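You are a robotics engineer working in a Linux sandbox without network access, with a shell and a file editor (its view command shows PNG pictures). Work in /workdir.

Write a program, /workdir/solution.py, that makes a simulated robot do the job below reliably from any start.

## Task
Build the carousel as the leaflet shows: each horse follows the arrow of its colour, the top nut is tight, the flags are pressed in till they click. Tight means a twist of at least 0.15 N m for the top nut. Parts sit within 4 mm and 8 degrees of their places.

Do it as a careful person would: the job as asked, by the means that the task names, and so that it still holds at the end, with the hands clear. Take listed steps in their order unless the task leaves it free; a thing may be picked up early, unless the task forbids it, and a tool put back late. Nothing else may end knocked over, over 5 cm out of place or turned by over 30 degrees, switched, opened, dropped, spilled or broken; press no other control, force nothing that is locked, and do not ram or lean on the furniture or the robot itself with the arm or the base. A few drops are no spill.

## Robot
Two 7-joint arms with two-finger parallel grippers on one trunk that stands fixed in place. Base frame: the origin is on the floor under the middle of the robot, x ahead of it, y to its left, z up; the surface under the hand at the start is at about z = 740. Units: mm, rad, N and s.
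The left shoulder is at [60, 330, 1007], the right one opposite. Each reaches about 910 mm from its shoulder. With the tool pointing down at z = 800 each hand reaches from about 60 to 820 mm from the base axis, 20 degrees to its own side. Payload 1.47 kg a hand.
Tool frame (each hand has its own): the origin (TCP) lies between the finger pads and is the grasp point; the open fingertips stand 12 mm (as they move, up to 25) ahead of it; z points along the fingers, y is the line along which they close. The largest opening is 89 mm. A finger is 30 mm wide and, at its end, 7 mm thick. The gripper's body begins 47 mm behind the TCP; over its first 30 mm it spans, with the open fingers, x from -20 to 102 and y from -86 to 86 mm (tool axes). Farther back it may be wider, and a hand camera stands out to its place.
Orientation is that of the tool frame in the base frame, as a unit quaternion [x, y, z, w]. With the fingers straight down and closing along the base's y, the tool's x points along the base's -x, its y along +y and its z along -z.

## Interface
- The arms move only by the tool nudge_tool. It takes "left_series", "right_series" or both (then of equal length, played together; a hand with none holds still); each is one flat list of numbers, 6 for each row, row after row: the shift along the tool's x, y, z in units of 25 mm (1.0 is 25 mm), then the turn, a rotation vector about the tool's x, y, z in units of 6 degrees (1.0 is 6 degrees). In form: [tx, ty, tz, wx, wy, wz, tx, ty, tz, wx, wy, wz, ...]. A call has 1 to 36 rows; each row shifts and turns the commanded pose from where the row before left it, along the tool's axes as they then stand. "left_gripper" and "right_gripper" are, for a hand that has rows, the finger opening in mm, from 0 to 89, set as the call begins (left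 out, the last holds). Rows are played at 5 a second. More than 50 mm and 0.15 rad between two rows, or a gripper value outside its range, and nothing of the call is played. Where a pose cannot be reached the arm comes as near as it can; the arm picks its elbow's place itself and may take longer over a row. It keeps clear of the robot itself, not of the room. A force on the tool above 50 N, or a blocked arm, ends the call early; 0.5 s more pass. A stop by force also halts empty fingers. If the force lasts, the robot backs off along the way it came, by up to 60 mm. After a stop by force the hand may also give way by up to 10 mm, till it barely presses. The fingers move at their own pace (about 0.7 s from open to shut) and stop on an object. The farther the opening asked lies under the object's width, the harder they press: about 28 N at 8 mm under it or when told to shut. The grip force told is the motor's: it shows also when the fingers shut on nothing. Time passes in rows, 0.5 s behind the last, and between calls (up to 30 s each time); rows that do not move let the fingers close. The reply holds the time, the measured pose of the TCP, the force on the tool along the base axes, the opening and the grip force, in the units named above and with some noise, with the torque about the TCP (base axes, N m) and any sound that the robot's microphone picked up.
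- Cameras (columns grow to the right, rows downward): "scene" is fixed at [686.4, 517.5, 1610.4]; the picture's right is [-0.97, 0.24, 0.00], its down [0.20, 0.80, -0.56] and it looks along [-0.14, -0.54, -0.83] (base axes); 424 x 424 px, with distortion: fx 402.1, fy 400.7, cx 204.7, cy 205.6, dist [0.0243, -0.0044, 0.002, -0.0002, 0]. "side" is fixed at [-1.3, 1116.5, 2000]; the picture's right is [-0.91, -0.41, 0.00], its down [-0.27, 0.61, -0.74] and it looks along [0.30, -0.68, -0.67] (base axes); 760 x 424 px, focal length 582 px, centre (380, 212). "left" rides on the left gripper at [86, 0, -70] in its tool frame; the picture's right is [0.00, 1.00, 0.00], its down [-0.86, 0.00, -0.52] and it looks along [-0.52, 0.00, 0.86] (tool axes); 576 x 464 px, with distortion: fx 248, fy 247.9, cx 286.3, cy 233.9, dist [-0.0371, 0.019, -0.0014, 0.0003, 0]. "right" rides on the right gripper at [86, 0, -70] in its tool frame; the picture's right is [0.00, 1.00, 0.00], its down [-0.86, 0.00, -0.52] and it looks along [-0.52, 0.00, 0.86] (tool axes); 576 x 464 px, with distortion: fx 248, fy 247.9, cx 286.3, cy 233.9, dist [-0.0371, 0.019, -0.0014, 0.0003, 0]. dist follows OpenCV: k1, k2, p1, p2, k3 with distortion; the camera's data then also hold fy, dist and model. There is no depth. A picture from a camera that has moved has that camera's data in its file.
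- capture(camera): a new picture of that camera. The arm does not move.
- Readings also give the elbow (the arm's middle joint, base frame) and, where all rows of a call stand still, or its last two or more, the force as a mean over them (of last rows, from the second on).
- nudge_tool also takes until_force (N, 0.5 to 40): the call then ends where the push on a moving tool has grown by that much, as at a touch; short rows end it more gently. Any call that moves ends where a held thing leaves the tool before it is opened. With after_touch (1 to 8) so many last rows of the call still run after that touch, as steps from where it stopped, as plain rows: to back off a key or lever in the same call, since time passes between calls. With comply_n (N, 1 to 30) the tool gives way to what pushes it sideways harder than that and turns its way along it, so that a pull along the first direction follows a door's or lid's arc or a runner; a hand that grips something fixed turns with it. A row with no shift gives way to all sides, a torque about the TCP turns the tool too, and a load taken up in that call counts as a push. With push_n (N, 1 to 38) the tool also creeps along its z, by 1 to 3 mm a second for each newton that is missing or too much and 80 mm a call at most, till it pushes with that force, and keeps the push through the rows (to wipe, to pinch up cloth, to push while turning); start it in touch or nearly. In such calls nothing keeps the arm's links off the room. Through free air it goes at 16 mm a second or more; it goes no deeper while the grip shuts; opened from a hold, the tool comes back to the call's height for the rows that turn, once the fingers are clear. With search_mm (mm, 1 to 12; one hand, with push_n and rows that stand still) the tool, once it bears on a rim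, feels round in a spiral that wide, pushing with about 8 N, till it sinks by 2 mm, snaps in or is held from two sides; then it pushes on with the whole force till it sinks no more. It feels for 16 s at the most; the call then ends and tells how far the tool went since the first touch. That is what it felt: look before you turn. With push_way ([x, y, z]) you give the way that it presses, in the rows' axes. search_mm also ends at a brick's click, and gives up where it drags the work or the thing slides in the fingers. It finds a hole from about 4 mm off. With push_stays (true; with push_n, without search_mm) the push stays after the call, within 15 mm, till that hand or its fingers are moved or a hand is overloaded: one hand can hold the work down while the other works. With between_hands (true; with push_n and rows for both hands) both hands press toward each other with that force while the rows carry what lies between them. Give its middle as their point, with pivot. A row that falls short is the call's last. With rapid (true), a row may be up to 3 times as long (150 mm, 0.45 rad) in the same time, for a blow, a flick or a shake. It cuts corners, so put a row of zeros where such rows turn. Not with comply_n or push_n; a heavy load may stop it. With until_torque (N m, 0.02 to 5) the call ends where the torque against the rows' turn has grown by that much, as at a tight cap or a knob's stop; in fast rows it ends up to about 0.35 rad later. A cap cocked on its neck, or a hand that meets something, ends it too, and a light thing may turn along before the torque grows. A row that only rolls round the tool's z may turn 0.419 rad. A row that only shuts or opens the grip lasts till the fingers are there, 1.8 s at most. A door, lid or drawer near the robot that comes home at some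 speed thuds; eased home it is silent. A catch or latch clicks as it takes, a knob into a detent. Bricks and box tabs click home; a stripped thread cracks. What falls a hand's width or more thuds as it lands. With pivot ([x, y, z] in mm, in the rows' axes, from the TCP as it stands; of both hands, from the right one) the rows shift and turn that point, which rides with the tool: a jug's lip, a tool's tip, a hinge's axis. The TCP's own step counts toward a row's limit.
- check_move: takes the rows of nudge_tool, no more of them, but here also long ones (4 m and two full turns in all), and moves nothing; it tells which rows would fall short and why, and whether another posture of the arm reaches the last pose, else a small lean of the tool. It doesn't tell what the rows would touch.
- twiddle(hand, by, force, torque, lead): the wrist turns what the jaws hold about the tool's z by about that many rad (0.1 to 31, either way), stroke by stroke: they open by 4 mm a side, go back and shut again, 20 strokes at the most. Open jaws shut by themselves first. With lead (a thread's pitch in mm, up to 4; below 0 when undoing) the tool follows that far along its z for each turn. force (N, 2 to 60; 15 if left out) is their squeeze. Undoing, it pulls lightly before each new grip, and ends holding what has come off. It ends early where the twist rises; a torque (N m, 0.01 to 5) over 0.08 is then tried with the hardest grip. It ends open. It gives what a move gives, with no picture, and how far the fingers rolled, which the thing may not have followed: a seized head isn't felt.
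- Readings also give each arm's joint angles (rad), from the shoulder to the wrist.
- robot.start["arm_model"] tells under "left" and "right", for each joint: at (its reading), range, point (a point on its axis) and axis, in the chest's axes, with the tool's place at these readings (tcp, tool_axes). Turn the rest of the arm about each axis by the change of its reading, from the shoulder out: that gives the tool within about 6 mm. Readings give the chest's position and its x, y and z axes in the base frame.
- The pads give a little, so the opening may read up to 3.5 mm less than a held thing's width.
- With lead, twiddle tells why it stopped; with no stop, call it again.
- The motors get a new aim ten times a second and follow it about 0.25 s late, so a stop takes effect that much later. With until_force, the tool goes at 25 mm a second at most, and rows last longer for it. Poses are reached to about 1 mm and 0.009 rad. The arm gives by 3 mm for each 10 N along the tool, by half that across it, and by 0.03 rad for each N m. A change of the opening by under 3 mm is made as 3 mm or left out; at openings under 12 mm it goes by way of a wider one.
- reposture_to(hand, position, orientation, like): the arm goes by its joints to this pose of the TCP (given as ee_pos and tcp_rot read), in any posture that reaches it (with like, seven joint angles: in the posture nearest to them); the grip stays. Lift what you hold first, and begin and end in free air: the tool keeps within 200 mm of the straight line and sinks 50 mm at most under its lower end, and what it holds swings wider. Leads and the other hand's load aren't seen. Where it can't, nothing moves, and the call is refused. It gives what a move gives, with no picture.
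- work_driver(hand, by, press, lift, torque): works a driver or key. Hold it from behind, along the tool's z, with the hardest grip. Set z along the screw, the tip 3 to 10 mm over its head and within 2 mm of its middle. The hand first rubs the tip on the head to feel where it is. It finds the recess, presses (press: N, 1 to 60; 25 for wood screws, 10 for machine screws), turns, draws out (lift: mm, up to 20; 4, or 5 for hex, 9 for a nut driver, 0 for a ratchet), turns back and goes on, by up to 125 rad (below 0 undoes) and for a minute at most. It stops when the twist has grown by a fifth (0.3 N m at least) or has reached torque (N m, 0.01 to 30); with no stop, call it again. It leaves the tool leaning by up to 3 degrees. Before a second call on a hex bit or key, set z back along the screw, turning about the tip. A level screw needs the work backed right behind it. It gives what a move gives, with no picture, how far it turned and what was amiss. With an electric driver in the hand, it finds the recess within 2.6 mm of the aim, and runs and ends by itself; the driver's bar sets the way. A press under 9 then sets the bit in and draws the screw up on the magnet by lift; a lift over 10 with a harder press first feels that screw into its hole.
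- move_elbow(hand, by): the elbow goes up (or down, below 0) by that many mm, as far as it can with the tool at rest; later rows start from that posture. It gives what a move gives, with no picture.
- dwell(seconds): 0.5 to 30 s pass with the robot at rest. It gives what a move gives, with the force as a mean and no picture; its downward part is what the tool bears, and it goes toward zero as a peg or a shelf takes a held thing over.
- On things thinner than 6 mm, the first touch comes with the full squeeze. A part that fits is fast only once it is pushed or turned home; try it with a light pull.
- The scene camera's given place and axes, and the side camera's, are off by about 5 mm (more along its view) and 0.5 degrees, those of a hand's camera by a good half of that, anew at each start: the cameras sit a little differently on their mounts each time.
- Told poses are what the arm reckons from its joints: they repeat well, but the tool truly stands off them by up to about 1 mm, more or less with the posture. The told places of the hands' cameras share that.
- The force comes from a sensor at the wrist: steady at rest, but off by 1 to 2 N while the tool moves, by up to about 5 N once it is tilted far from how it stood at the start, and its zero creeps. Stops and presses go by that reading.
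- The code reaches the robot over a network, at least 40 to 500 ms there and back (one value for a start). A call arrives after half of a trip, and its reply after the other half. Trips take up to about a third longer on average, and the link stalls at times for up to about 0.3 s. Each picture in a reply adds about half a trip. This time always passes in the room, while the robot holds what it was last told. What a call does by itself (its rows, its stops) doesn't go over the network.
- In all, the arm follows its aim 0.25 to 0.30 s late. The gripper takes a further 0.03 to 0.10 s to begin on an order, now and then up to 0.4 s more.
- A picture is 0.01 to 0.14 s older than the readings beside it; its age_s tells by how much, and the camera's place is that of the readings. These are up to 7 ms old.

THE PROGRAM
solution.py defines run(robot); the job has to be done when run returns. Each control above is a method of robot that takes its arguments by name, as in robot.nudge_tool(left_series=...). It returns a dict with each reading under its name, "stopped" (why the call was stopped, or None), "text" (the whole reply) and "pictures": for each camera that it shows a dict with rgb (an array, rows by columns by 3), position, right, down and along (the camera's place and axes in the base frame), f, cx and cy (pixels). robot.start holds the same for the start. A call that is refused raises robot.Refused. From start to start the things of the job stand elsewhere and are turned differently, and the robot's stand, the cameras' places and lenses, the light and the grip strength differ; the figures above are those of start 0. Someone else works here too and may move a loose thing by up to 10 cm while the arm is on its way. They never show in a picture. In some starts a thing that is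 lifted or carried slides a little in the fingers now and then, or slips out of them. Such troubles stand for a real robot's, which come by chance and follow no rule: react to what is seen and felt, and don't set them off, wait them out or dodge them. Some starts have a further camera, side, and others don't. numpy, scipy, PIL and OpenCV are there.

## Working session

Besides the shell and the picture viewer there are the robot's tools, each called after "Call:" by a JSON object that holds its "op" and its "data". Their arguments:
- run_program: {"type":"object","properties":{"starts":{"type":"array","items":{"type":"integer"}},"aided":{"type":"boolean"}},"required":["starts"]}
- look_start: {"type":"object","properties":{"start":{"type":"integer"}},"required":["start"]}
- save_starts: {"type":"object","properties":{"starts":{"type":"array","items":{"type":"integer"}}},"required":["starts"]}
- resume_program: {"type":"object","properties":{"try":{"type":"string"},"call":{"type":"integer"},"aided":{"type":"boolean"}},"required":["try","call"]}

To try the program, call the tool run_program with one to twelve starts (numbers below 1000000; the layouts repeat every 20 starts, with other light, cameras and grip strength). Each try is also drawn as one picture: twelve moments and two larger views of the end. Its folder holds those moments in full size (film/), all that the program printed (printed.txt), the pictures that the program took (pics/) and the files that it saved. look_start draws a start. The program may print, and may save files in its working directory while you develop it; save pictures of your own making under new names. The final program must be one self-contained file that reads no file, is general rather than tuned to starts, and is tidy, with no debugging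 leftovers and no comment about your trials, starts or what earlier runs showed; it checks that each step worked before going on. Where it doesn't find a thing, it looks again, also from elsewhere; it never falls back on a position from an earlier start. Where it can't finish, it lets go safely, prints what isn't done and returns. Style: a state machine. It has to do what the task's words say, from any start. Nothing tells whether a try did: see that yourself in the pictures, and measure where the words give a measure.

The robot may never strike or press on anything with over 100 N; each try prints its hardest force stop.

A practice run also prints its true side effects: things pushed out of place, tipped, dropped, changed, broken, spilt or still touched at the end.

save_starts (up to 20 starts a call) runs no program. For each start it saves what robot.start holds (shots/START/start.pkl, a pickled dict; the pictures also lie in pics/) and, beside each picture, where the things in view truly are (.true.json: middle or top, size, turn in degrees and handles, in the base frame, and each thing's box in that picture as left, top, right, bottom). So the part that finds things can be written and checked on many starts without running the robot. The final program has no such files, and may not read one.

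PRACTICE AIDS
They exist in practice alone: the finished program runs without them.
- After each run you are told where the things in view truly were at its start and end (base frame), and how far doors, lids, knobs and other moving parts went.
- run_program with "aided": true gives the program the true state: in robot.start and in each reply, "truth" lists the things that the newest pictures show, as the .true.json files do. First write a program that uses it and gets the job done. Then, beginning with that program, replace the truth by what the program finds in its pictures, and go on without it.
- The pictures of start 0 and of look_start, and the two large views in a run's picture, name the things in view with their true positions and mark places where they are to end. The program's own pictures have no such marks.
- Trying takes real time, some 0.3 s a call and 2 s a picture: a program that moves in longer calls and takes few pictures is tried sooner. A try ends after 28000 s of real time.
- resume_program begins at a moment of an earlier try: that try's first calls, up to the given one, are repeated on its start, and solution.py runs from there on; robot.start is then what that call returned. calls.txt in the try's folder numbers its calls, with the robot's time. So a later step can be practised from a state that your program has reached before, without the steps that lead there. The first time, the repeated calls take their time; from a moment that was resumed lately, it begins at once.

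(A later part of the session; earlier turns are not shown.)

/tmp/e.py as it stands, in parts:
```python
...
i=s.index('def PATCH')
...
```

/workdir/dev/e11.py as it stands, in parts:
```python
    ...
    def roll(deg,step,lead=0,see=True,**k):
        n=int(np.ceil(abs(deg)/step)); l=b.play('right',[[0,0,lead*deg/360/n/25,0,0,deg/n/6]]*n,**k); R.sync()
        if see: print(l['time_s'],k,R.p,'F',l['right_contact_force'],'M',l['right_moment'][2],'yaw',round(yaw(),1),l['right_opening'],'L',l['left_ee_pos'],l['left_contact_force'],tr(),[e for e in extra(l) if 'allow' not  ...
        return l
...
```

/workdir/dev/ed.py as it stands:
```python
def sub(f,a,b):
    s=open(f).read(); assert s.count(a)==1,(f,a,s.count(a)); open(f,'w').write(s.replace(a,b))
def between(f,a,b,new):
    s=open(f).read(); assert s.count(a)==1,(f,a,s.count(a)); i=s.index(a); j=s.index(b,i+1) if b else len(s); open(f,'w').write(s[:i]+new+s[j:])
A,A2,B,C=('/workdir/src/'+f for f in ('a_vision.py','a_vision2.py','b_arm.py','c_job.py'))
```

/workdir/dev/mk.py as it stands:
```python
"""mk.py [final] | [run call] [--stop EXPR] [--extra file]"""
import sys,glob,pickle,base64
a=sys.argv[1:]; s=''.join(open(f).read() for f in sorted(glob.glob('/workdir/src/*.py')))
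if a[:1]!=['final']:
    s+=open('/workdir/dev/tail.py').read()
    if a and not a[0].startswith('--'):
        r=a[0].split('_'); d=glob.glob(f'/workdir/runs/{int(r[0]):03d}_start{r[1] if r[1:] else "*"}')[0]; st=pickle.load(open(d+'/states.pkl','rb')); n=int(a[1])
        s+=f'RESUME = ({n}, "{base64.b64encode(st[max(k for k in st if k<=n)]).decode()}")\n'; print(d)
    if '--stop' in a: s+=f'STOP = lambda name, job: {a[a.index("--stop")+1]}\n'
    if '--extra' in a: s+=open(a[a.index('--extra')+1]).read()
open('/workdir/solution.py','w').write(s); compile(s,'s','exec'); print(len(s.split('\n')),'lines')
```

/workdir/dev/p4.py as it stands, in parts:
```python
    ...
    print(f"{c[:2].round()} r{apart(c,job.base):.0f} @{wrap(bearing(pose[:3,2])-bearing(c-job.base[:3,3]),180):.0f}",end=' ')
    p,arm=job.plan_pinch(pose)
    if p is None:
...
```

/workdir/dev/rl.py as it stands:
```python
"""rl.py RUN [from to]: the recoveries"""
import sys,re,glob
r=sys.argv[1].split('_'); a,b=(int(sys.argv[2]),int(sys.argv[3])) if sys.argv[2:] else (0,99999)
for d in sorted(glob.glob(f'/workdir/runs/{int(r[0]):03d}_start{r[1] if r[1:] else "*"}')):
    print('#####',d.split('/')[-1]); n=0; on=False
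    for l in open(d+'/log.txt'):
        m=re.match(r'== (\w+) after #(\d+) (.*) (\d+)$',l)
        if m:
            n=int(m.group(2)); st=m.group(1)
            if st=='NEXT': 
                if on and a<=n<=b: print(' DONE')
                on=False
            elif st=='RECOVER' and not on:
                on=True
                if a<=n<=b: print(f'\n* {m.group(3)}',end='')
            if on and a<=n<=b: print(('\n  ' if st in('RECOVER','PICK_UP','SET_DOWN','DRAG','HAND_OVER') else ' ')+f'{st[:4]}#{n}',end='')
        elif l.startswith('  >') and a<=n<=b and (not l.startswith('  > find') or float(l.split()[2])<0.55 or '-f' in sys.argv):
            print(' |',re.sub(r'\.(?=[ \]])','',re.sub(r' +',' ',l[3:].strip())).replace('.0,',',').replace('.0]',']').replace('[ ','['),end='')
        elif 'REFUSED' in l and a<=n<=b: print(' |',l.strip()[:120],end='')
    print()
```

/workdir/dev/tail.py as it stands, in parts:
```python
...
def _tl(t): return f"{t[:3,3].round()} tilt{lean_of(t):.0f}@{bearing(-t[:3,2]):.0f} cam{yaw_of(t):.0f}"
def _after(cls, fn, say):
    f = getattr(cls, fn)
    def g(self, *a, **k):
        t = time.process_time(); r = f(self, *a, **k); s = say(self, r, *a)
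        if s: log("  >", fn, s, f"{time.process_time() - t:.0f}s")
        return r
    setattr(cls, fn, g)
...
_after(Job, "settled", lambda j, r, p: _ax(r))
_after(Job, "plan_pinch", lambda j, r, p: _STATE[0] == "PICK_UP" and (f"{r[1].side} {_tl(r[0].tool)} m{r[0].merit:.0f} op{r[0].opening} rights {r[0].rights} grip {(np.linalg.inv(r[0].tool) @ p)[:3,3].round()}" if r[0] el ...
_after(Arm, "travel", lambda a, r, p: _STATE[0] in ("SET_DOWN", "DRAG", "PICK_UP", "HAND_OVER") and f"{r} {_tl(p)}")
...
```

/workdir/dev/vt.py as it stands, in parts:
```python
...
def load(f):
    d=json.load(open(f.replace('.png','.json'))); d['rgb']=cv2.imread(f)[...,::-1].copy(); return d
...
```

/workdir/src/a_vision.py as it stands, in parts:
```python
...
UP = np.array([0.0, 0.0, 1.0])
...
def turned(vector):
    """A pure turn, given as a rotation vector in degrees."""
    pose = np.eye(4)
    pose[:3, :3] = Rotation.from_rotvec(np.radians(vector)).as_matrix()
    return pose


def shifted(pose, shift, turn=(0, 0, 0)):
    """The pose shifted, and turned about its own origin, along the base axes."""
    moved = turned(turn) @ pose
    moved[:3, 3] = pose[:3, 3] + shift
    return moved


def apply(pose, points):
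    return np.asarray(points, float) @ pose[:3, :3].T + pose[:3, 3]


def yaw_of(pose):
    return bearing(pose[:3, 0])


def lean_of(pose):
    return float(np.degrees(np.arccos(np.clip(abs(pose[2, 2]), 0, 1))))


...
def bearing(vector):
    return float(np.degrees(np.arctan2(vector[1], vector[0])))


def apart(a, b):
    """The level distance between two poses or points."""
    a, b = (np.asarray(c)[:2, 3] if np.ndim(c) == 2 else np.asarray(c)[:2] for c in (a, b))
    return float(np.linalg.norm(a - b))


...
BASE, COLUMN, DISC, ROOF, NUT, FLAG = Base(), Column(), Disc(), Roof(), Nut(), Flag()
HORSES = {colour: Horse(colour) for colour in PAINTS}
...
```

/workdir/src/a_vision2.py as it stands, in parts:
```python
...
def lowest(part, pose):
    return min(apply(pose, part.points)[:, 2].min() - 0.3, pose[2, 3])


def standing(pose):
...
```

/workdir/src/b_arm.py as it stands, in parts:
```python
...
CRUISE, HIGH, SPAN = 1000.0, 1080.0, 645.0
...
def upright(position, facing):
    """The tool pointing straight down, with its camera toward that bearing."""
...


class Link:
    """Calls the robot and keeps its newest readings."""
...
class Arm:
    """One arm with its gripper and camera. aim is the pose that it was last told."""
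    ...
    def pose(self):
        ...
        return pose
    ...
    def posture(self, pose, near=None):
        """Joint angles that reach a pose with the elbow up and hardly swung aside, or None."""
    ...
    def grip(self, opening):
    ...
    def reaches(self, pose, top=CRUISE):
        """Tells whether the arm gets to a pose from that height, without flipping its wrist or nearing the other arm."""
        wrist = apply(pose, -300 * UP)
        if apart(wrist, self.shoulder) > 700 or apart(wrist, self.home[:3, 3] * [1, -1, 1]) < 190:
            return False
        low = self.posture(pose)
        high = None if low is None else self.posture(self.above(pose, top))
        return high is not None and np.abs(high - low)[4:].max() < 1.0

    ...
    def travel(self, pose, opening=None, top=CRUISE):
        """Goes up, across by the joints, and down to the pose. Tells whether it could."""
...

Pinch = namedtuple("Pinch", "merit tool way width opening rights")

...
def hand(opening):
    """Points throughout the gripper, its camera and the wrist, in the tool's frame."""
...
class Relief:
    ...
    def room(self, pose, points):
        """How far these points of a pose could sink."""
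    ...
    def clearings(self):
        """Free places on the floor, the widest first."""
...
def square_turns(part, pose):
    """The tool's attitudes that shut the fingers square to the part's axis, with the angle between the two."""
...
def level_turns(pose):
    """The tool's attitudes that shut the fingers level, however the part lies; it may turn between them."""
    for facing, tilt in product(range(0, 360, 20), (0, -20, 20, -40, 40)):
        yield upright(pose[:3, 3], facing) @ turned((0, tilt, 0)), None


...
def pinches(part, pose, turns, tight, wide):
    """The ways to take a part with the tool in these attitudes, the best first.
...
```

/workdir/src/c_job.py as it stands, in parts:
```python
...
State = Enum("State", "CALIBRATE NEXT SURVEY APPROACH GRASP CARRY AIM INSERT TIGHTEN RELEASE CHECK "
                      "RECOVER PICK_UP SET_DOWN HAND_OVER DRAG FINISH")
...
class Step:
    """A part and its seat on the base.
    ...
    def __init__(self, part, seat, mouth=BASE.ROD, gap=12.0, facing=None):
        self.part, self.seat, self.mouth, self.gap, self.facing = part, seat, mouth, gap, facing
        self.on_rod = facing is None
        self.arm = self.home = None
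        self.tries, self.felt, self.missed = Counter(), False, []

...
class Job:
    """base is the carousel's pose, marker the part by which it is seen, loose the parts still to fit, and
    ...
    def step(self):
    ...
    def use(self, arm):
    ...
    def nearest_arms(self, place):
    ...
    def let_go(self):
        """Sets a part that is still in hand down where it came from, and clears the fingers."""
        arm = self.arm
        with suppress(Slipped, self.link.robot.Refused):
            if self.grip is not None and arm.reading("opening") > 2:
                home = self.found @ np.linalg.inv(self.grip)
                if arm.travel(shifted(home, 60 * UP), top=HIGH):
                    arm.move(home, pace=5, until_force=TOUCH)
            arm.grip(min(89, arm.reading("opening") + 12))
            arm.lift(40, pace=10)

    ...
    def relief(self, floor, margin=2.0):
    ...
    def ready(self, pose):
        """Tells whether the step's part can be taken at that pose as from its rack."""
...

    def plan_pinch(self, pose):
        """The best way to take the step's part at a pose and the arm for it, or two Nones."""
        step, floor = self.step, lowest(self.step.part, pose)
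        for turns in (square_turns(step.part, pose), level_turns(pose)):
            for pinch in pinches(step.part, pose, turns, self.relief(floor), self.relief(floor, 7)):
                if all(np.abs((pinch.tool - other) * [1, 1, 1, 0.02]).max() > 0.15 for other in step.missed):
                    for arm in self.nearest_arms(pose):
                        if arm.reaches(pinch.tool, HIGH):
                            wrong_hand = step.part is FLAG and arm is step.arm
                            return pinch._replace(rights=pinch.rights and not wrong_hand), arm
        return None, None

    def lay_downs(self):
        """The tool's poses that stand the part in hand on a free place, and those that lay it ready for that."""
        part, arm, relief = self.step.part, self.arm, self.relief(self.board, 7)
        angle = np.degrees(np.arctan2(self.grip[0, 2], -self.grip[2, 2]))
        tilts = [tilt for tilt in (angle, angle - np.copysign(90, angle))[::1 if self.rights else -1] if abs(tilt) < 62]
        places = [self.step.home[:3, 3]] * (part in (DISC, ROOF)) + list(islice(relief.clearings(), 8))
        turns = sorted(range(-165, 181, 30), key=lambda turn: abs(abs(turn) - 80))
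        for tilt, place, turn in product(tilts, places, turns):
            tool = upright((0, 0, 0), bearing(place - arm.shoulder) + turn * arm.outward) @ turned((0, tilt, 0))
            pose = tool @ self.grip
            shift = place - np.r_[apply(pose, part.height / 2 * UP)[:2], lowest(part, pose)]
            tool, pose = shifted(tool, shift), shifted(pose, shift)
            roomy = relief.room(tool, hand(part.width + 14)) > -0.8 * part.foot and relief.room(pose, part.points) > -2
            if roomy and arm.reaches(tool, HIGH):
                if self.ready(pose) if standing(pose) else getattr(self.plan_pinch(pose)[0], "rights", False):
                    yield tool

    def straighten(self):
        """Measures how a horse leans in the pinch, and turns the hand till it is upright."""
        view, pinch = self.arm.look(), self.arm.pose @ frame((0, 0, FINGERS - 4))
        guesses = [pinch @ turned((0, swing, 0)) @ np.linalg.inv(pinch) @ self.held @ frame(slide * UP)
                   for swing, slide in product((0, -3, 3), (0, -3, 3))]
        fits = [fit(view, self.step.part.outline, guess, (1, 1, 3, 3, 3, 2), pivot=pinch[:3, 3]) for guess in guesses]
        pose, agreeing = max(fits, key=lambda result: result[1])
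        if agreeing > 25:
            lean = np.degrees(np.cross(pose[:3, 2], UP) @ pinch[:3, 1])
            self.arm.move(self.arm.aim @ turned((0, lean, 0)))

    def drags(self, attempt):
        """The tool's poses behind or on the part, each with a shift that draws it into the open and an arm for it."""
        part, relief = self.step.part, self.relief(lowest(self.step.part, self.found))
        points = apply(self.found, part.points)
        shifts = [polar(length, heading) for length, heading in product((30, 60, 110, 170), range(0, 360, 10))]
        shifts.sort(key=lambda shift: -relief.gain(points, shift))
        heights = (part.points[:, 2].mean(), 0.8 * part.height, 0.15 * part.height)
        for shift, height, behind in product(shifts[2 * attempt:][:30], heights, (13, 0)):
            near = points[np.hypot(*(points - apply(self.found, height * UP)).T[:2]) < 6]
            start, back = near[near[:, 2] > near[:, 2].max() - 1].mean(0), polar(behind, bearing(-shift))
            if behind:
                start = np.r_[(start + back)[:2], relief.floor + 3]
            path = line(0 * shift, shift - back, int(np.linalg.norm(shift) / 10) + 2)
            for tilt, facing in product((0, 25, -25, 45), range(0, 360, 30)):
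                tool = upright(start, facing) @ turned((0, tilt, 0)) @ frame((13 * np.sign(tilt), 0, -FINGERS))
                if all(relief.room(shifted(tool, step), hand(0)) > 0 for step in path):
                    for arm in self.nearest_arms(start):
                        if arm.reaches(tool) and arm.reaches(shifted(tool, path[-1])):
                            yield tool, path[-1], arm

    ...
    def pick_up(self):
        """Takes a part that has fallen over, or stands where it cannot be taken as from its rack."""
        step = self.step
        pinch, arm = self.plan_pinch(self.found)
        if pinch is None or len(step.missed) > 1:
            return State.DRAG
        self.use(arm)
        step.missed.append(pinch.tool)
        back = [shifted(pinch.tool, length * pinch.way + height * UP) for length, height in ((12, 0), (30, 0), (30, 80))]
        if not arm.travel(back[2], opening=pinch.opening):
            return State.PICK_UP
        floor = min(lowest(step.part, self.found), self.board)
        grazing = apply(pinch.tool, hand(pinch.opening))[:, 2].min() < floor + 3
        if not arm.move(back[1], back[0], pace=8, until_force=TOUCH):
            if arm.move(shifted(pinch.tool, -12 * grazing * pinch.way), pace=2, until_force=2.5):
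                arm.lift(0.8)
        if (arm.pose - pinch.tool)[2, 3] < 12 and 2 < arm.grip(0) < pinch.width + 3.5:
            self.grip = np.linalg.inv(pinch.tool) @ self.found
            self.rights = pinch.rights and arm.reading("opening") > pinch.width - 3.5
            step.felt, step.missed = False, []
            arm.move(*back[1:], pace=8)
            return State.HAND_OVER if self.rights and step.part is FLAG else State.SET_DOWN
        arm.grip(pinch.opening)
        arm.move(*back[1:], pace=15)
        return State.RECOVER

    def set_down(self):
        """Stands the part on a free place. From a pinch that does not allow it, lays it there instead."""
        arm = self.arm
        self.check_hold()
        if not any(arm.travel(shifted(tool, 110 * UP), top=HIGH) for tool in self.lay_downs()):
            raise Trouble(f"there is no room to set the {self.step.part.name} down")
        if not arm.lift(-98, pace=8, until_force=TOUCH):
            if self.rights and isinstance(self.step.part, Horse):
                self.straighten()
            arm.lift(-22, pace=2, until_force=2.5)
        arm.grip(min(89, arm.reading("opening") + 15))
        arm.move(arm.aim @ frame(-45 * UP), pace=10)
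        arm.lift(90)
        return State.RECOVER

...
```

```bash
cd /workdir; cat > dev/ld.py <<'E'
import sys,time,pickle,io,glob
src=''.join(open('/workdir/src/'+f).read() for f in ('a_vision.py','a_vision2.py','b_arm.py','c_job.py')); exec(src)
np.set_printoptions(precision=1,suppress=True,linewidth=200)
PARTS={p.name:p for p in (BASE,COLUMN,DISC,ROOF,NUT,FLAG,*HORSES.values())}
class R: start=pickle.load(open('/workdir/shots/0/start.pkl','rb'))
def tl(t): return f"tilt {lean_of(t):.0f}@{bearing(-t[:3,2]):.0f} cam{yaw_of(t):.0f}"
def loadjob(run,n):
    r=run.split('_'); d=glob.glob(f'/workdir/runs/{int(r[0]):03d}_start{r[1]}')[0]; st=pickle.load(open(d+'/states.pkl','rb'))
    link=Link(R); arms={s:Arm.__new__(Arm) for s in ('right','left')}
    class U(pickle.Unpickler):
        def persistent_load(s,i): return PARTS[i[1:]] if i[0]=='P' else link if i=='L' else Step if i=='S' else arms[i[1:]]
    name,dd,steps,ad=U(io.BytesIO(st[max(k for k in st if k<=n)])).load()
    job=Job.__new__(Job); job.__dict__.update(dd); job.steps=[]
    for s in steps: job.steps.append(Step(s['part'],s['seat'])); job.steps[-1].__dict__.update(s)
    for a in ad: arms[a['side']].__dict__.update(a)
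    return job
E
cat > /tmp/t.py <<'E'
exec(open('/workdir/dev/ld.py').read())
for run,n in (('26_4',464),('26_4',611),('26_5',882)):
    job=loadjob(run,n); pose=job.found; part=FLAG; floor=lowest(part,pose); arm=job.arms[1]
    print(run,n,pose[:3,3],floor,job.board,job.base[:3,3])
    def lt(pose):
        for facing, tilt in product(range(0, 360, 10), (0, -15, 15, -30, 30, -45, 45, -60, 60)):
            yield upright(pose[:3, 3], facing) @ turned((0, tilt, 0)), None
    for name,turns,m in (('sq',square_turns(part,pose),2),('lev',level_turns(pose),2),('fine',lt(pose),2),('lev1',level_turns(pose),1)):
        t=time.time(); ps=pinches(part,pose,turns,job.relief(floor,m),job.relief(floor,7)); print(' ',name,len(ps),f'{time.time()-t:.0f}s',[(tl(p.tool),p.width,int(arm.posture(p.tool) is not None),int(arm.reaches(p.tool,HIGH))) for p in ps[:12]])
E
python3 /tmp/t.py
```

```text
26_4 464 [679.1  84.7 755.1] 749.267626953125 749.5675965777764 [600.4  13.6 768.6]
  sq 0 1s []
  lev 3 5s [('tilt 40@40 cam40', 27, 0, 0), ('tilt 40@40 cam-140', 27, 0, 0), ('tilt 20@40 cam40', 34, 1, 0)]
  fine 13 18s [('tilt 60@90 cam-90', 12, 1, 1), ('tilt 60@70 cam-110', 12, 1, 0), ('tilt 60@40 cam-140', 22, 0, 0), ('tilt 60@30 cam-150', 29, 0, 0), ('tilt 60@50 cam-130', 18, 0, 0), ('tilt 30@30 cam-150', 41, 0, 0), ('tilt 30@30 cam30', 41, 0, 0), ('tilt 45@40 cam-140', 26, 0, 0), ('tilt 15@40 cam40', 37, 1, 0), ('tilt 15@30 cam30', 41, 1, 0), ('tilt 45@30 cam-150', 34, 0, 0), ('tilt 60@60 cam-120', 17, 0, 0)]
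  lev1 5 5s [('tilt 40@40 cam40', 27, 0, 0), ('tilt 40@40 cam-140', 27, 0, 0), ('tilt 20@40 cam40', 34, 1, 0), ('tilt 40@20 cam20', 43, 0, 0), ('tilt 40@20 cam-160', 43, 0, 0)]
26_4 611 [675.9  83.9 755.1] 749.2675048828125 749.5675086075605 [600.8  15.  768.6]
  sq 0 1s []
  lev 0 5s []
  fine 7 20s [('tilt 60@30 cam-150', 39, 0, 0), ('tilt 60@40 cam-140', 23, 0, 0), ('tilt 15@30 cam30', 43, 1, 0), ('tilt 60@50 cam-130', 22, 0, 0), ('tilt 45@30 cam-150', 43, 0, 0), ('tilt 45@40 cam-140', 27, 0, 0), ('tilt 60@20 cam-160', 44, 0, 0)]
  lev1 3 5s [('tilt 40@40 cam40', 34, 0, 0), ('tilt 40@40 cam-140', 34, 0, 0), ('tilt 20@40 cam40', 40, 1, 0)]
26_5 882 [634.9 282.5 754.9] 749.0941620712389 749.0941620712389 [590.8  24.  768.1]
  sq 0 1s []
  lev 0 7s []
  fine 1 18s [('tilt 60@-180 cam0', 28, 1, 0)]
  lev1 4 6s [('tilt 0@-180 cam0', 30, 1, 1), ('tilt 0@-180 cam180', 30, 1, 1), ('tilt 20@-0 cam0', 32, 1, 0), ('tilt 20@-0 cam180', 32, 1, 0)]
```

```bash
cd /workdir; cat > /tmp/e.py <<'E'
exec(open('/workdir/dev/ed.py').read())
sub(B,"product(range(0, 360, 20), (0, -20, 20, -40, 40))","product(range(0, 360, 10), range(-60, 61, 15))")
sub(B,"apart(wrist, self.shoulder) > 700","apart(wrist, self.shoulder) > 750")
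sub(C,'''        for turns in (square_turns(step.part, pose), level_turns(pose)):
            for pinch in pinches(step.part, pose, turns, self.relief(floor), self.relief(floor, 7)):''','''        for turns, margin in ((square_turns(step.part, pose), 2), (level_turns(pose), 1)):
            for pinch in pinches(step.part, pose, turns, self.relief(floor, margin), self.relief(floor, 7)):''')
sub(C,"if arm.reaches(pinch.tool, HIGH):","if arm.reaches(pinch.tool, step.top):")
sub(C,"if roomy and arm.reaches(tool, HIGH):","if roomy and arm.reaches(tool, self.step.top):")
sub(C,"arm.travel(shifted(tool, 110 * UP), top=HIGH)","arm.travel(shifted(tool, 110 * UP), top=self.step.top)")
sub(C,"arm.travel(shifted(home, 60 * UP), top=HIGH)","arm.travel(shifted(home, 60 * UP), top=self.step.top)")
sub(C,"        self.on_rod = facing is None\n","        self.on_rod, self.top = facing is None, CRUISE if part in (NUT, FLAG) else HIGH\n")
sub(C,"product(shifts[2 * attempt:][:30], heights, (13, 0))","product(np.roll(shifts[:40], -3 * attempt, 0), heights, (13, 0))")
E
python3 /tmp/e.py; cat > /tmp/t.py <<'E'
exec(open('/workdir/dev/ld.py').read())
for run,n in (('26_4',464),('26_4',611),('26_4',696),('26_5',882)):
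    job=loadjob(run,n); t=time.time(); p,arm=job.plan_pinch(job.found); print(run,n,p and (tl(p.tool),p.width,p.merit),f'{time.time()-t:.0f}s')
E
python3 /tmp/t.py & python3 dev/p4.py flag 14 1 | grep "r[89].\|r10.\|DRAG\|NONE"; wait
```

```text
26_4 464 ('tilt 60@70 cam-110', 12, np.float64(8.180000000000001)) 20s
26_4 611 ('tilt 60@80 cam-100', 12, np.float64(6.630000000000001)) 16s
26_4 696 ('tilt 60@70 cam-110', 12, np.float64(6.630000000000001)) 12s
26_5 882 ('tilt 0@-180 cam180', 30, np.float64(1.6800000000000002)) 10s
[659. 101.] r102 @20 l - tilt 45@60 m9 w12 op26 skew13 19s -> [ 578. -134.] ax90 tilt 45@-178 3s
[677.  77.] r97 @-80 DRAG ('tilt 45@60', array([-71.,  84.,   0.]), 'left') 15s
[626. 118.] r102 @-80 l - tilt 15@70 m1 w41 op55 skew76 11s -> [ 578. -146.] ax90 tilt 15@-118 2s
[651. 109.] r104 @-30 l - tilt 45@60 m9 w12 op26 skew31 10s -> [ 576. -151.] ax90 tilt 45@-178 2s
[580. 113.] r95 @-87 l - tilt 15@100 m0 w44 op58 skew86 11s -> [ 576. -149.] ax90 tilt 15@-118 2s
[666.  73.] r86 @-72 DRAG None 18s
```

```bash
cd /workdir; cat > /tmp/e.py <<'E'
exec(open('/workdir/dev/ed.py').read())
between(C,'    def plan_pinch(','    def straighten(','''    def plan_pinch(self, pose, rough=False):
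        """The best way to take the step's part at a pose, squarely or roughly, or None."""
        step, floor = self.step, lowest(self.step.part, pose)
        turns, margin = (level_turns(pose), 1) if rough else (square_turns(step.part, pose), 2)
        for pinch in pinches(step.part, pose, turns, self.relief(floor, margin), self.relief(floor, 7)):
            if all(np.abs((pinch.tool - other) * [1, 1, 1, 0.02]).max() > 0.15 for other in step.missed):
                for arm in self.nearest_arms(pose):
                    if arm.reaches(pinch.tool, step.top):
                        wrong_hand = step.part is FLAG and arm is step.arm
                        return pinch._replace(arm=arm, rights=pinch.rights and not wrong_hand)
        return None

    def lay_downs(self):
        """The tool's poses that stand the part in hand on a free place, or lay it ready for that, or just leave it."""
        part, arm, relief = self.step.part, self.arm, self.relief(self.board, 7)
        angle = np.degrees(np.arctan2(self.grip[0, 2], -self.grip[2, 2]))
        tilts = [tilt for tilt in (angle, angle - np.copysign(90, angle))[::1 if self.rights else -1] if abs(tilt) < 62]
        places = [self.step.home[:3, 3]] * (part in (DISC, ROOF)) + list(islice(relief.clearings(), 8))
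        turns = sorted(range(-165, 181, 30), key=lambda turn: abs(abs(turn) - 80))
        for tilt, place, turn in product(tilts + [None], places, turns):
            tool = upright((0, 0, 0), bearing(place - arm.shoulder) + turn * arm.outward) @ turned((0, tilt or 0, 0))
            pose = tool @ self.grip
            shift = place - np.r_[apply(pose, part.height / 2 * UP)[:2], lowest(part, pose)]
            tool, pose = shifted(tool, shift), shifted(pose, shift)
            slack = 15 if tilt is None else 0.8 * part.foot
            roomy = relief.room(tool, hand(part.width + 14)) > -slack and relief.room(pose, part.points) > -2
            if roomy and arm.reaches(tool, self.step.top):
                if tilt is None or (self.ready(pose) if standing(pose) else getattr(self.plan_pinch(pose), "rights", 0)):
                    yield tool

''')
sub(C,'''        pinch, arm = self.plan_pinch(self.found)
        if pinch is None or len(step.missed) > 1:
            return State.DRAG
        self.use(arm)
''','''        pinch = None if step.missed[1:] else self.plan_pinch(self.found) or self.plan_pinch(self.found, rough=True)
        if pinch is None:
            return State.DRAG
        arm = pinch.arm
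        self.use(arm)
''')
sub(B,'"merit tool way width opening rights")','"merit tool way width opening rights arm", defaults=[None])')
s=open('/workdir/dev/tail.py').read()
i=s.index('_after(Job, "plan_pinch"'); j=s.index('\n',i)
s=s[:i]+'''_after(Job, "plan_pinch", lambda j, r, p: _STATE[0] == "PICK_UP" and (f"{r.arm.side} {_tl(r.tool)} m{r.merit:.0f} w{r.width} op{r.opening} rights {r.rights}" if r else "NONE"))'''+s[j:]
open('/workdir/dev/tail.py','w').write(s)
for f in ('p1','p4'):
    s=open(f'/workdir/dev/{f}.py').read().replace('p,arm=job.plan_pinch(pose)','p=job.plan_pinch(pose) or job.plan_pinch(pose,True); arm=p and p.arm'); open(f'/workdir/dev/{f}.py','w').write(s)
open('/workdir/dev/rs.sh','w').write('''python3 dev/rl.py "$@" | sed -e 's/ | travel True \\[370 -\\?400 1000\\] tilt0@-180 cam-\\?90 .s//g' -e 's/ | settled [^|]*//' -e 's/ [0-9]*s\\b//g' -e 's/travel True/->/g' -e 's/plan_pinch //g' -e 's/refine //' -e 's/REFUSED reposture_to it found no way there; nothing moved | travel False[^|]*/REF /g' | cut -c1-300\n''')
E
python3 /tmp/e.py; python3 dev/p4.py flag 3 1; python3 dev/mk.py --extra dev/x9.py --stop "job.step.part is DISC"
```

```text
[659. 101.] r102 @20 l - tilt 45@60 m9 w12 op26 skew13 17s -> [ 578. -134.] ax90 tilt 45@-178 2s
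[686. 138.] r147 @27 l - tilt 0@-63 m25 w12 op19 skew0 1s -> [ 545. -160.] ax90 tilt 0@62 1s
[677.  77.] r97 @-80 DRAG ('tilt 45@60', array([-71.,  84.,   0.]), 'left') 12s
2013 lines
```

Call:
{"op": "run_program", "data": {"starts": [6,7], "aided": true}}

```text
start 6: the program ran to its end; ended at 2685 s after 924 calls; force stops 0; side effects: carousel horse on the floor; picture: runs/027_start6/film.png
truly, at the start (base frame, mm): striped column middle [578.0, -305.0, 793.0], turned -90.0 degrees; pink horse middle [483.0, 335.0, 800.0], turned -90.0 degrees; white horse middle [568.0, 255.0, 800.0], turned -90.0 degrees; teal horse middle [483.0, 255.0, 800.0], turned -90.0 degrees; pink horse middle [483.0, 175.0, 800.0], turned -90.0 degrees; white horse middle [568.0, 335.0, 800.0], turned -90.0 degrees; teal horse middle [568.0, 175.0, 800.0], turned -90.0 degrees; canopy disc middle [663.0, -185.0, 772.0], turned -90.0 degrees; striped roof middle [503.0, -165.0, 770.0], turned -90.0 degrees; top nut middle [488.0, -290.0, 766.0], turned 90.0 degrees; flag peg middle [658.0, 343.0, 774.0], turned -90.0 degrees; flag peg middle [658.0, 301.0, 774.0], turned -90.0 degrees; flag peg middle [658.0, 259.0, 774.0], turned -90.0 degrees; flag peg middle [658.0, 217.0, 774.0], turned -90.0 degrees; flag peg middle [658.0, 175.0, 774.0], turned -90.0 degrees; flag peg middle [658.0, 133.0, 774.0], turned -90.0 degrees
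truly, at the end (base frame, mm): striped column middle [598.0, 20.0, 812.0], turned -91.0 degrees; pink horse middle [544.0, 20.0, 804.0], turned -90.0 degrees; white horse middle [539.0, -42.0, 768.0], turned -56.0 degrees; teal horse middle [625.0, -26.0, 804.0], turned 30.0 degrees; pink horse middle [651.0, 20.0, 804.0], turned 90.0 degrees; white horse middle [624.0, 66.0, 804.0], turned 150.0 degrees; teal horse middle [240.0, -130.0, 4.0], turned 145.0 degrees; canopy disc middle [663.0, -185.0, 772.0], turned -90.0 degrees; striped roof middle [503.0, -165.0, 770.0], turned -90.0 degrees; top nut middle [488.0, -290.0, 766.0], turned 90.0 degrees; flag peg middle [658.0, 343.0, 774.0], turned -90.0 degrees; flag peg middle [658.0, 301.0, 774.0], turned -90.0 degrees; flag peg middle [658.0, 259.0, 774.0], turned -90.0 degrees; flag peg middle [658.0, 217.0, 774.0], turned -90.0 degrees; flag peg middle [658.0, 175.0, 774.0], turned -90.0 degrees; flag peg middle [659.0, 133.0, 774.0], turned -83.0 degrees
TROUBLE cannot get back the white horse
TROUBLE cannot find the teal horse
dev stop
calls 923 real 4135 sim 2684.6

start 7: the program ran to its end; ended at 5112 s after 1929 calls; force stops 0; side effects: none; picture: runs/027_start7/film.png
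truly, at the start (base frame, mm): striped column middle [578.0, -305.0, 793.0], turned -90.0 degrees; pink horse middle [483.0, 335.0, 800.0], turned -90.0 degrees; white horse middle [568.0, 255.0, 800.0], turned -90.0 degrees; teal horse middle [483.0, 255.0, 800.0], turned -90.0 degrees; pink horse middle [483.0, 175.0, 800.0], turned -90.0 degrees; white horse middle [568.0, 335.0, 800.0], turned -90.0 degrees; teal horse middle [568.0, 175.0, 800.0], turned -90.0 degrees; canopy disc middle [663.0, -185.0, 772.0], turned -90.0 degrees; striped roof middle [503.0, -165.0, 770.0], turned -90.0 degrees; top nut middle [488.0, -290.0, 766.0], turned 90.0 degrees; flag peg middle [658.0, 343.0, 774.0], turned -90.0 degrees; flag peg middle [658.0, 301.0, 774.0], turned -90.0 degrees; flag peg middle [658.0, 259.0, 774.0], turned -90.0 degrees; flag peg middle [658.0, 217.0, 774.0], turned -90.0 degrees; flag peg middle [658.0, 175.0, 774.0], turned -90.0 degrees; flag peg middle [658.0, 133.0, 774.0], turned -90.0 degrees
truly, at the end (base frame, mm): striped column middle [596.0, 20.0, 812.0], turned -89.0 degrees; pink horse middle [543.0, 18.0, 804.0], turned -89.0 degrees; white horse middle [572.0, -98.0, 753.0], turned -138.0 degrees; teal horse middle [495.0, -71.0, 758.0], turned -164.0 degrees; pink horse middle [446.0, -106.0, 753.0], turned 129.0 degrees; white horse middle [623.0, 65.0, 804.0], turned 151.0 degrees; teal horse middle [623.0, 34.0, 772.0], turned 74.0 degrees; canopy disc middle [663.0, -185.0, 772.0], turned -90.0 degrees; striped roof middle [495.0, -171.0, 770.0], turned -89.0 degrees; top nut middle [488.0, -290.0, 766.0], turned 90.0 degrees; flag peg middle [658.0, 343.0, 774.0], turned -90.0 degrees; flag peg middle [658.0, 301.0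, 774.0], turned -90.0 degrees; flag peg middle [658.0, 259.0, 774.0], turned -90.0 degrees; flag peg middle [658.0, 217.0, 774.0], turned -90.0 degrees; flag peg middle [658.0, 175.0, 774.0], turned -90.0 degrees; flag peg middle [658.0, 133.0, 774.0], turned -90.0 degrees
TROUBLE cannot get back the white horse
TROUBLE cannot take the teal horse
TROUBLE cannot get back the pink horse
TROUBLE cannot get back the teal horse
dev stop
calls 1927 real 8205 sim 5111.8
```

```bash
cd /workdir; sh dev/rs.sh 27_6
```

```text
##### 027_start6

* white horse
  RECO#62 | 0.87 [536 112 753] ax77@41 y-45 TRUE [574, 146, 763] tilt 78 err [-0 -2 2]
  PICK#80 | left [612 177 793] tilt2@41 cam41 m16 w6 op20 rights False | -> [612 177 903] tilt2@41 cam41
  SET_#86 | -> [445 -69 886] tilt15@-177 cam-177
  RECO#94 | 0.89 [551 -63 756] ax91@-177 y93 TRUE [499, -65, 753] tilt 90 err [1 -1 2]
  PICK#114 | left [456 -68 778] tilt45@-177 cam3 m32 w6 op20 rights True | -> [456 -68 888] tilt45@-177 cam3
  SET_#122 | -> [480 -79 956] tilt45@-147 cam-147 | straighten [37, 18, 36, 36, 20, 36, 20, 15, 30] [503.37 -62.61 763.72] y-56.9 l[-2.29 -1.86] true ([502, -65, 815], 0)
  RECO#132 | 0.79 [498 -68 752] ax68@31 y-58 TRUE [540, -41, 768] tilt 71 err [-2 -2 3]
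  PICK#151 | left [562 -29 801] tilt22@-149 cam-149 m16 w6 op20 rights False | -> [562 -29 911] tilt22@-149 cam-149
  SET_#158 | -> [463 -68 883] tilt0@-177 cam3
  RECO#166 | 0.89 [552 -63 754] ax89@-177 y93 TRUE [499, -66, 753] tilt 90 err [2 0 2]
  PICK#186 | left [462 -68 779] tilt30@-175 cam2 m31 w6 op20 rights True | -> [462 -69 889] tilt30@-175 cam2
  SET_#194 | -> [479 -80 950] tilt60@-147 cam-147 | straighten [27, 18, 34, 35, 18, 34, 5, 0, 26] [504.17 -61.45 762.83] y-57.2 l[-2.68 -2.72] true ([502, -64, 814], 0)
  RECO#204 | 0.79 [497 -67 752] ax69@31 y-57 TRUE [539, -40, 768] tilt 71 err [-1 -2 2]
  PICK#224 | left [562 -28 801] tilt21@-149 cam-149 m16 w6 op20 rights False | -> [562 -28 911] tilt21@-149 cam-149
  SET_#231 | -> [463 -68 883] tilt0@-177 cam3
  RECO#239 | 0.89 [553 -63 754] ax89@-178 y92 TRUE [501, -66, 753] tilt 90 err [1 0 2]
  PICK#259 | left [464 -68 780] tilt30@-174 cam1 m31 w6 op20 rights True | -> [464 -69 889] tilt30@-174 cam1
  SET_#267 | -> [479 -80 950] tilt60@-147 cam-147 | straighten [28, 16, 30, 36, 19, 30, 26, 14, 34] [503.41 -61.38 762.87] y-55.4 l[-2.56 -2.74] true ([502, -64, 814], 0)
  RECO#277 | 0.79 [497 -67 751] ax68@31 y-57 TRUE [539, -41, 768] tilt 71 err [-2 -2 2]
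  PICK#297 | left [561 -28 801] tilt22@-149 cam-149 m16 w6 op20 rights False | -> [561 -28 911] tilt22@-149 cam-149
  SET_#304 | -> [463 -68 883] tilt0@-177 cam3
  RECO#312 | 0.89 [553 -63 756] ax91@-177 y93 TRUE [501, -66, 753] tilt 90 err [1 0 2]
  PICK#332 | left [457 -68 778] tilt45@-177 cam3 m32 w6 op20 rights True | -> [457 -69 888] tilt45@-177 cam3
  SET_#340 | -> [480 -79 956] tilt45@-147 cam-147 | straighten [28, 20, 35, 34, 19, 35, 17, 17, 25] [502.31 -62.27 763.99] y-55.9 l[-2.09 -2.35] true ([501, -65, 815], 0)
  RECO#350 | 0.79 [497 -67 752] ax69@31 y-58 TRUE [539, -40, 768] tilt 71 err [-1 -3 2]
  PICK#369 | left [562 -28 800] tilt21@-149 cam-149 m16 w6 op20 rights False | -> [562 -28 910] tilt21@-149 cam-149
  SET_#376 | -> [463 -68 883] tilt0@-177 cam3
  RECO#384 | 0.89 [552 -63 758] ax93@-177 y93 TRUE [500, -66, 753] tilt 90 err [1 0 2]
  PICK#404 | left [462 -68 779] tilt30@-176 cam2 m31 w6 op20 rights True | -> [462 -69 889] tilt30@-176 cam2
  SET_#412 | -> [479 -80 950] tilt60@-147 cam-147 | straighten [33, 18, 34, 36, 18, 21, 26, 17, 36] [503.47 -62.08 763.01] y-57.1 l[-2.57 -2.55] true ([502, -65, 814], 0)
  RECO#422 | 0.78 [497 -67 751] ax69@30 y-59 TRUE [539, -40, 768] tilt 71 err [-1 -3 2]
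  PICK#442 | left [563 -28 801] tilt21@-150 cam-150 m16 w6 op20 rights False | -> [563 -28 911] tilt21@-150 cam-150
  SET_#449 | -> [463 -68 883] tilt0@-177 cam3
  RECO#457 | 0.89 [552 -63 757] ax93@-177 y93 TRUE [500, -66, 753] tilt 90 err [2 0 2]
  PICK#477 | left [463 -68 779] tilt30@-176 cam3 m31 w6 op20 rights True | -> [463 -68 889] tilt30@-176 cam3
  SET_#485 | -> [479 -80 950] tilt60@-147 cam-147 | straighten [29, 17, 32, 35, 18, 24, 27, 16, 32] [503.03 -61.81 763.02] y-55.5 l[-2.38 -2.45] true ([502, -65, 814], 0)
  RECO#495 | TROUBLE cannot get back the white horse DONE

* teal horse
  RECO#515 | 0.79 [630 72 775] ax102@85 y-4 TRUE [634, 124, 764] tilt 103 err [0 -2 0]
  PICK#533 | left [630 77 796] tilt12@85 cam85 m14 w6 op20 rights False | -> [630 77 906] tilt12@85 cam85
  SET_#539 | -> [497 -15 890] tilt0@-87 cam-87
  RECO#547 | 0.89 [497 -13 758] ax86@-89 y-178 TRUE [499, -66, 761] tilt 88 err [-1 2 1]
  PICK#567 | right [493 -108 781] tilt47@-103 cam104 m30 w6 op13 rights True | -> [486 -108 889] tilt47@-103 cam104
  SET_#574 | -> [494 -44 955] tilt45@106 cam106 | straighten [39, 39, 39, 39, 39, 23, 39, 33, 39] [499.85 -60.77 764.37] y-163.3 l[0.71 -3.57] true ([500, -64, 816], 7)
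  RECO#584 | 0.77 [507 -83 757] ax84@-122 y150 TRUE [482, -127, 761] tilt 86 err [-2 1 1]
  PICK#602 | right [506 -85 776] tilt6@58 cam-122 m16 w6 op20 rights False | -> [506 -85 886] tilt6@58 cam-122
  SET_#609 | -> [539 -302 891] tilt0@-180 cam84
  RECO#617 | 0.80 [539 -309 755] ax90@85 y-5 TRUE [543, -257, 753] tilt 90 err [1 -1 1]
  PICK#636 | right [548 -220 779] tilt30@82 cam-94 m31 w6 op20 rights True | -> [549 -220 889] tilt30@82 cam-94
  SET_#643 | REF | -> [518 -83 950] tilt60@-44 cam-44 | straighten [29, 16, 30, 29, 16, 28, 23, 20, 29] [494.72 -63.01 763.11] y45.7 l[3.71 -1.79] true ([498, -64, 815], 0)
  RECO#653 | find 0.47 [665 3 742] ax58@-158 y-75 TRUE [240, -130, 4] tilt 90 err [385 117 765] | 0.45 [663 5 740] ax57@-156 y-74 TRUE [240, -130, 4] tilt 90 err [384 117 764] | find 0.45 [610 84 738] ax52@-136 y140 TRUE [240, -130, 4] tilt 90 err [341 187 765] | refine 0.43 [610 84 737] ax51@-137 y

* pink horse
  RECO#743 | 0.70 [549 120 750] ax0@75 y-24 TRUE [549, 120, 800] tilt 0 err [0 0 1]

* white horse
  RECO#794 | 0.75 [587 246 750] ax1@-121 y-20 TRUE [586, 245, 800] tilt 0 err [0 -0 1]
 | TROUBLE cannot find the teal horse
* pink horse
  RECO#885 | 0.70 [505 216 750] ax1@107 y127 TRUE [505, 217, 800] tilt 0 err [-0 0 1]
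```

```bash
cd /workdir; sh dev/rs.sh 27_7 0 1000 | cut -c1-220
```

```text
##### 027_start7

* white horse
  RECO#63 | 0.87 [502 133 753] ax90@-93 y177 TRUE [500, 82, 753] tilt 90 err [-1 0 0]
  PICK#81 | left [498 44 779] tilt30@-89 cam86 m27 w6 op20 rights True | -> [500 44 889] tilt30@-89 cam86
  RECO#88 | 0.88 [499 71 754] ax90@-90 y180 TRUE [499, 19, 753] tilt 90 err [-0 1 0]
  PICK#107 | right [500 -19 779] tilt30@-85 cam88 m31 w6 op20 rights True | -> [502 -19 889] tilt30@-85 cam88
  SET_#115 | -> [491 -44 949] tilt60@106 cam106 | straighten [33, 20, 21, 33, 33, 21, 26, 19, 28] [499.37 -73.7 761.24] y-164.6 l[-1.15 3.76] true ([499, -70, 813], 0)
  RECO#125 | 0.77 [500 -64 752] ax80@-66 y-157 TRUE [520, -112, 760] tilt 82 err [-0 2 1]
  PICK#143 | right [538 -147 792] tilt20@-55 cam111 m27 w6 op13 rights True | -> [540 -146 902] tilt20@-55 cam111
  RECO#149 | 0.81 [496 -64 753] ax84@-60 y-151 TRUE [523, -109, 758] tilt 85 err [-1 1 0]
  PICK#168 | right [501 -71 776] tilt6@120 cam120 m14 w6 op20 rights False | -> [501 -71 886] tilt6@120 cam120
  SET_#175 | -> [487 -30 889] tilt0@-74 cam106
  RECO#183 | 0.90 [484 -19 752] ax89@-74 y-164 TRUE [498, -69, 753] tilt 89 err [-0 1 1]
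  PICK#202 | right [514 -110 780] tilt46@-64 cam97 m30 w6 op20 rights True | -> [519 -109 889] tilt46@-64 cam97
  SET_#209 | -> [492 -45 955] tilt45@106 cam106 | straighten [38, 21, 32, 38, 38, 21, 31, 21, 38] [499.6 -73 761.18] y-163.4 l[-1 3.01] true ([499, -71, 814], 1)
  RECO#219 | 0.76 [500 -66 752] ax80@-68 y-158 TRUE [519, -114, 760] tilt 81 err [0 2 1]
  PICK#237 | right [542 -162 792] tilt50@-65 cam106 m27 w6 op13 rights True | -> [544 -161 902] tilt50@-65 cam106
  RECO#245 | 0.79 [498 -66 753] ax83@-64 y-155 TRUE [521, -113, 759] tilt 82 err [-1 2 1]
  PICK#264 | right [502 -73 776] tilt7@116 cam116 m14 w6 op20 rights False | -> [502 -73 886] tilt7@116 cam116
  SET_#271 | -> [527 -96 886] tilt0@136 cam-44
  RECO#279 | 0.89 [535 -104 755] ax92@137 y47 TRUE [497, -68, 753] tilt 90 err [1 -1 0]
  PICK#298 | right [463 -41 779] tilt45@144 cam-50 m31 w6 op20 rights True | -> [460 -44 889] tilt45@144 cam-50
  SET_#305 | -> [492 -45 955] tilt45@106 cam106 | straighten [22, 30, 21, 22, 22, 20, 22, 38, 21] [497.38 -69.79 754.58] y-164.4 l[0.12 1.12] true ([499, -70, 807], 3)
  RECO#315 | 0.77 [498 -66 752] ax81@-65 y-154 TRUE [520, -113, 759] tilt 82 err [-1 1 1]
  PICK#333 | right [499 -68 776] tilt6@-65 cam115 m15 w6 op20 rights False | -> [499 -68 886] tilt6@-65 cam115
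  SET_#340 | -> [531 -100 887] tilt15@136 cam-44
  RECO#348 | 0.90 [534 -103 755] ax91@137 y47 TRUE [496, -67, 753] tilt 90 err [1 -1 0]
  PICK#367 | right [468 -43 779] tilt30@143 cam-46 m31 w6 op20 rights True | -> [466 -44 889] tilt30@143 cam-46
  SET_#374 | REF | -> [516 -85 949] tilt60@-44 cam-44 | straighten [27, 18, 23, 27, 16, 12, 22, 19, 23] [494.46 -65.04 760.98] y46.0 l[2.83 -1.5 ] true ([496, -67, 813], 1)
  RECO#384 | 0.90 [497 -68 753] ax89@140 y50 TRUE [458, -35, 753] tilt 90 err [-0 -1 1]
  PICK#403 | right [429 -10 779] tilt30@133 cam-38 m31 w6 op20 rights True | -> [431 -8 889] tilt30@133 cam-38
  SET_#410 | -> [491 -44 949] tilt60@106 cam106 | straighten [33, 20, 23, 33, 33, 21, 24, 0, 28] [497.58 -74.31 760.05] y-165.4 l[0.18 3.58] true ([498, -71, 813], 1)
  RECO#420 | 0.81 [498 -60 754] ax87@-62 y-152 TRUE [522, -107, 756] tilt 86 err [0 2 1]
  PICK#439 | right [504 -70 774] tilt0@118 cam118 m17 w6 op20 rights False | -> [504 -70 884] tilt0@118 cam118
  SET_#446 | -> [487 -30 884] tilt0@-74 cam106
  RECO#454 | TROUBLE cannot get back the white horse DONE

* teal horse
  RECO#475 | find 0.47 [666 23 796] ax124@165 y80 TRUE [625, 35, 772] tilt 90 err [0 -1 -4] | 0.46 [672 21 786] ax111@162 y73 TRUE [625, 35, 772] tilt 90 err [1 -0 -4] | find 0.48 [675 22 778] ax100@165 y78 TRUE [625, 35

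* teal horse
  RECO#552 | 0.81 [547 145 754] ax92@-107 y-17 TRUE [625, 35, 772] tilt 90 err [-93 61 -19]
  PICK#570 | left [543 135 778] tilt15@-107 cam73 m10 w6 op20 rights False | -> [543 135 888] tilt15@-107 cam73
  SET_#577 | -> [522 -102 888] tilt15@123 cam-57
  RECO#585 | 0.76 [528 -114 761] ax90@122 y-148 TRUE [625, 35, 772] tilt 90 err [-124 -105 -11]
  PICK#605 | right [478 -32 778] tilt45@120 cam-57 m34 w6 op20 rights True | -> [478 -31 888] tilt45@120 cam-57
  SET_#612 | -> [495 -52 956] tilt45@106 cam106 | straighten [17, 15, 26, 25, 37, 35, 14, 20, 29] [501.46 -75.88 763.84] y14.5 l[-1.44 4.54] true ([502, -75, 815], 0)
  RECO#622 | 0.72 [502 -70 762] ax88@-68 y21 TRUE [625, 35, 772] tilt 90 err [-104 -152 -8]
  PICK#640 | right [544 -155 786] tilt49@-48 cam92 m25 w6 op20 rights True | -> [554 -151 892] tilt49@-48 cam92
  RECO#648 | 0.73 [514 -68 754] ax83@-77 y11 TRUE [625, 35, 772] tilt 90 err [-100 -152 -12]
  PICK#667 | right [516 -76 777] tilt8@-77 cam103 m15 w6 op20 rights False | -> [516 -76 887] tilt8@-77 cam103
  SET_#674 | -> [489 -29 890] tilt15@-74 cam106
  RECO#682 | 0.84 [488 -18 762] ax93@-77 y13 TRUE [625, 35, 772] tilt 90 err [-126 -102 -12]
  PICK#701 | right [509 -114 779] tilt45@-80 cam105 m32 w6 op20 rights True | -> [507 -114 889] tilt45@-80 cam105
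  SET_#708 | -> [495 -50 958] tilt45@106 cam106 | straighten [34, 19, 28, 34, 34, 21, 25, 19, 28] [499.06 -69.84 761.06] y13.5 l[0.42 1.56] true ([499, -67, 814], 0)
  RECO#718 | find 0.47 [533 38 795] ax123@21 y107 TRUE [625, 35, 772] tilt 90 err [-52 19 -5] | 0.43 [533 40 787] ax117@20 y110 TRUE [625, 35, 772] tilt 90 err [-49 20 -9] | refine 0.55 [500 -61 747] ax5@-76 y19 TRUE [62
  RECO#770 | find 0.47 [663 1 740] ax54@-163 y-77 TRUE [625, 35, 772] tilt 90 err [-2 -46 -2] | 0.44 [665 3 741] ax59@-162 y-77 TRUE [625, 35, 772] tilt 90 err [-2 -45 -5] | refine 0.61 [501 -63 746] ax3@-86 y18 TRUE [62
  RECO#824 | find 0.47 [665 2 743] ax60@-163 y-78 TRUE [625, 35, 772] tilt 90 err [-3 -46 -3] | 0.44 [666 2 741] ax60@-163 y-77 TRUE [625, 35, 772] tilt 90 err [-1 -46 -6] | refine 0.61 [500 -62 746] ax4@-71 y20 TRUE [62
  RECO#878 | find 0.47 [664 3 744] ax59@-162 y-77 TRUE [625, 35, 772] tilt 90 err [-2 -46 -2] | 0.45 [664 2 741] ax58@-162 y-77 TRUE [625, 35, 772] tilt 90 err [-2 -46 -4] | refine 0.61 [500 -61 747] ax4@-77 y18 TRUE [62
  RECO#932 | find 0.47 [665 3 740] ax57@-162 y-77 TRUE [625, 35, 772] tilt 90 err [-1 -45 -4] | 0.44 [665 3 740] ax58@-162 y-77 TRUE [625, 35, 772] tilt 90 err [-1 -45 -5] | refine 0.61 [500 -62 747] ax3@-82 y18 TRUE [62

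* pink horse
  RECO#992 | find 0.52 [587 87 776] ax91@19 y177 TRUE [638, 105, 773] tilt 88 err [-3 -1 2] | 0.52 [588 89 770] ax88@18 y17 TRUE [638, 105, 773] tilt 88 err [-2 -0 -1]
```

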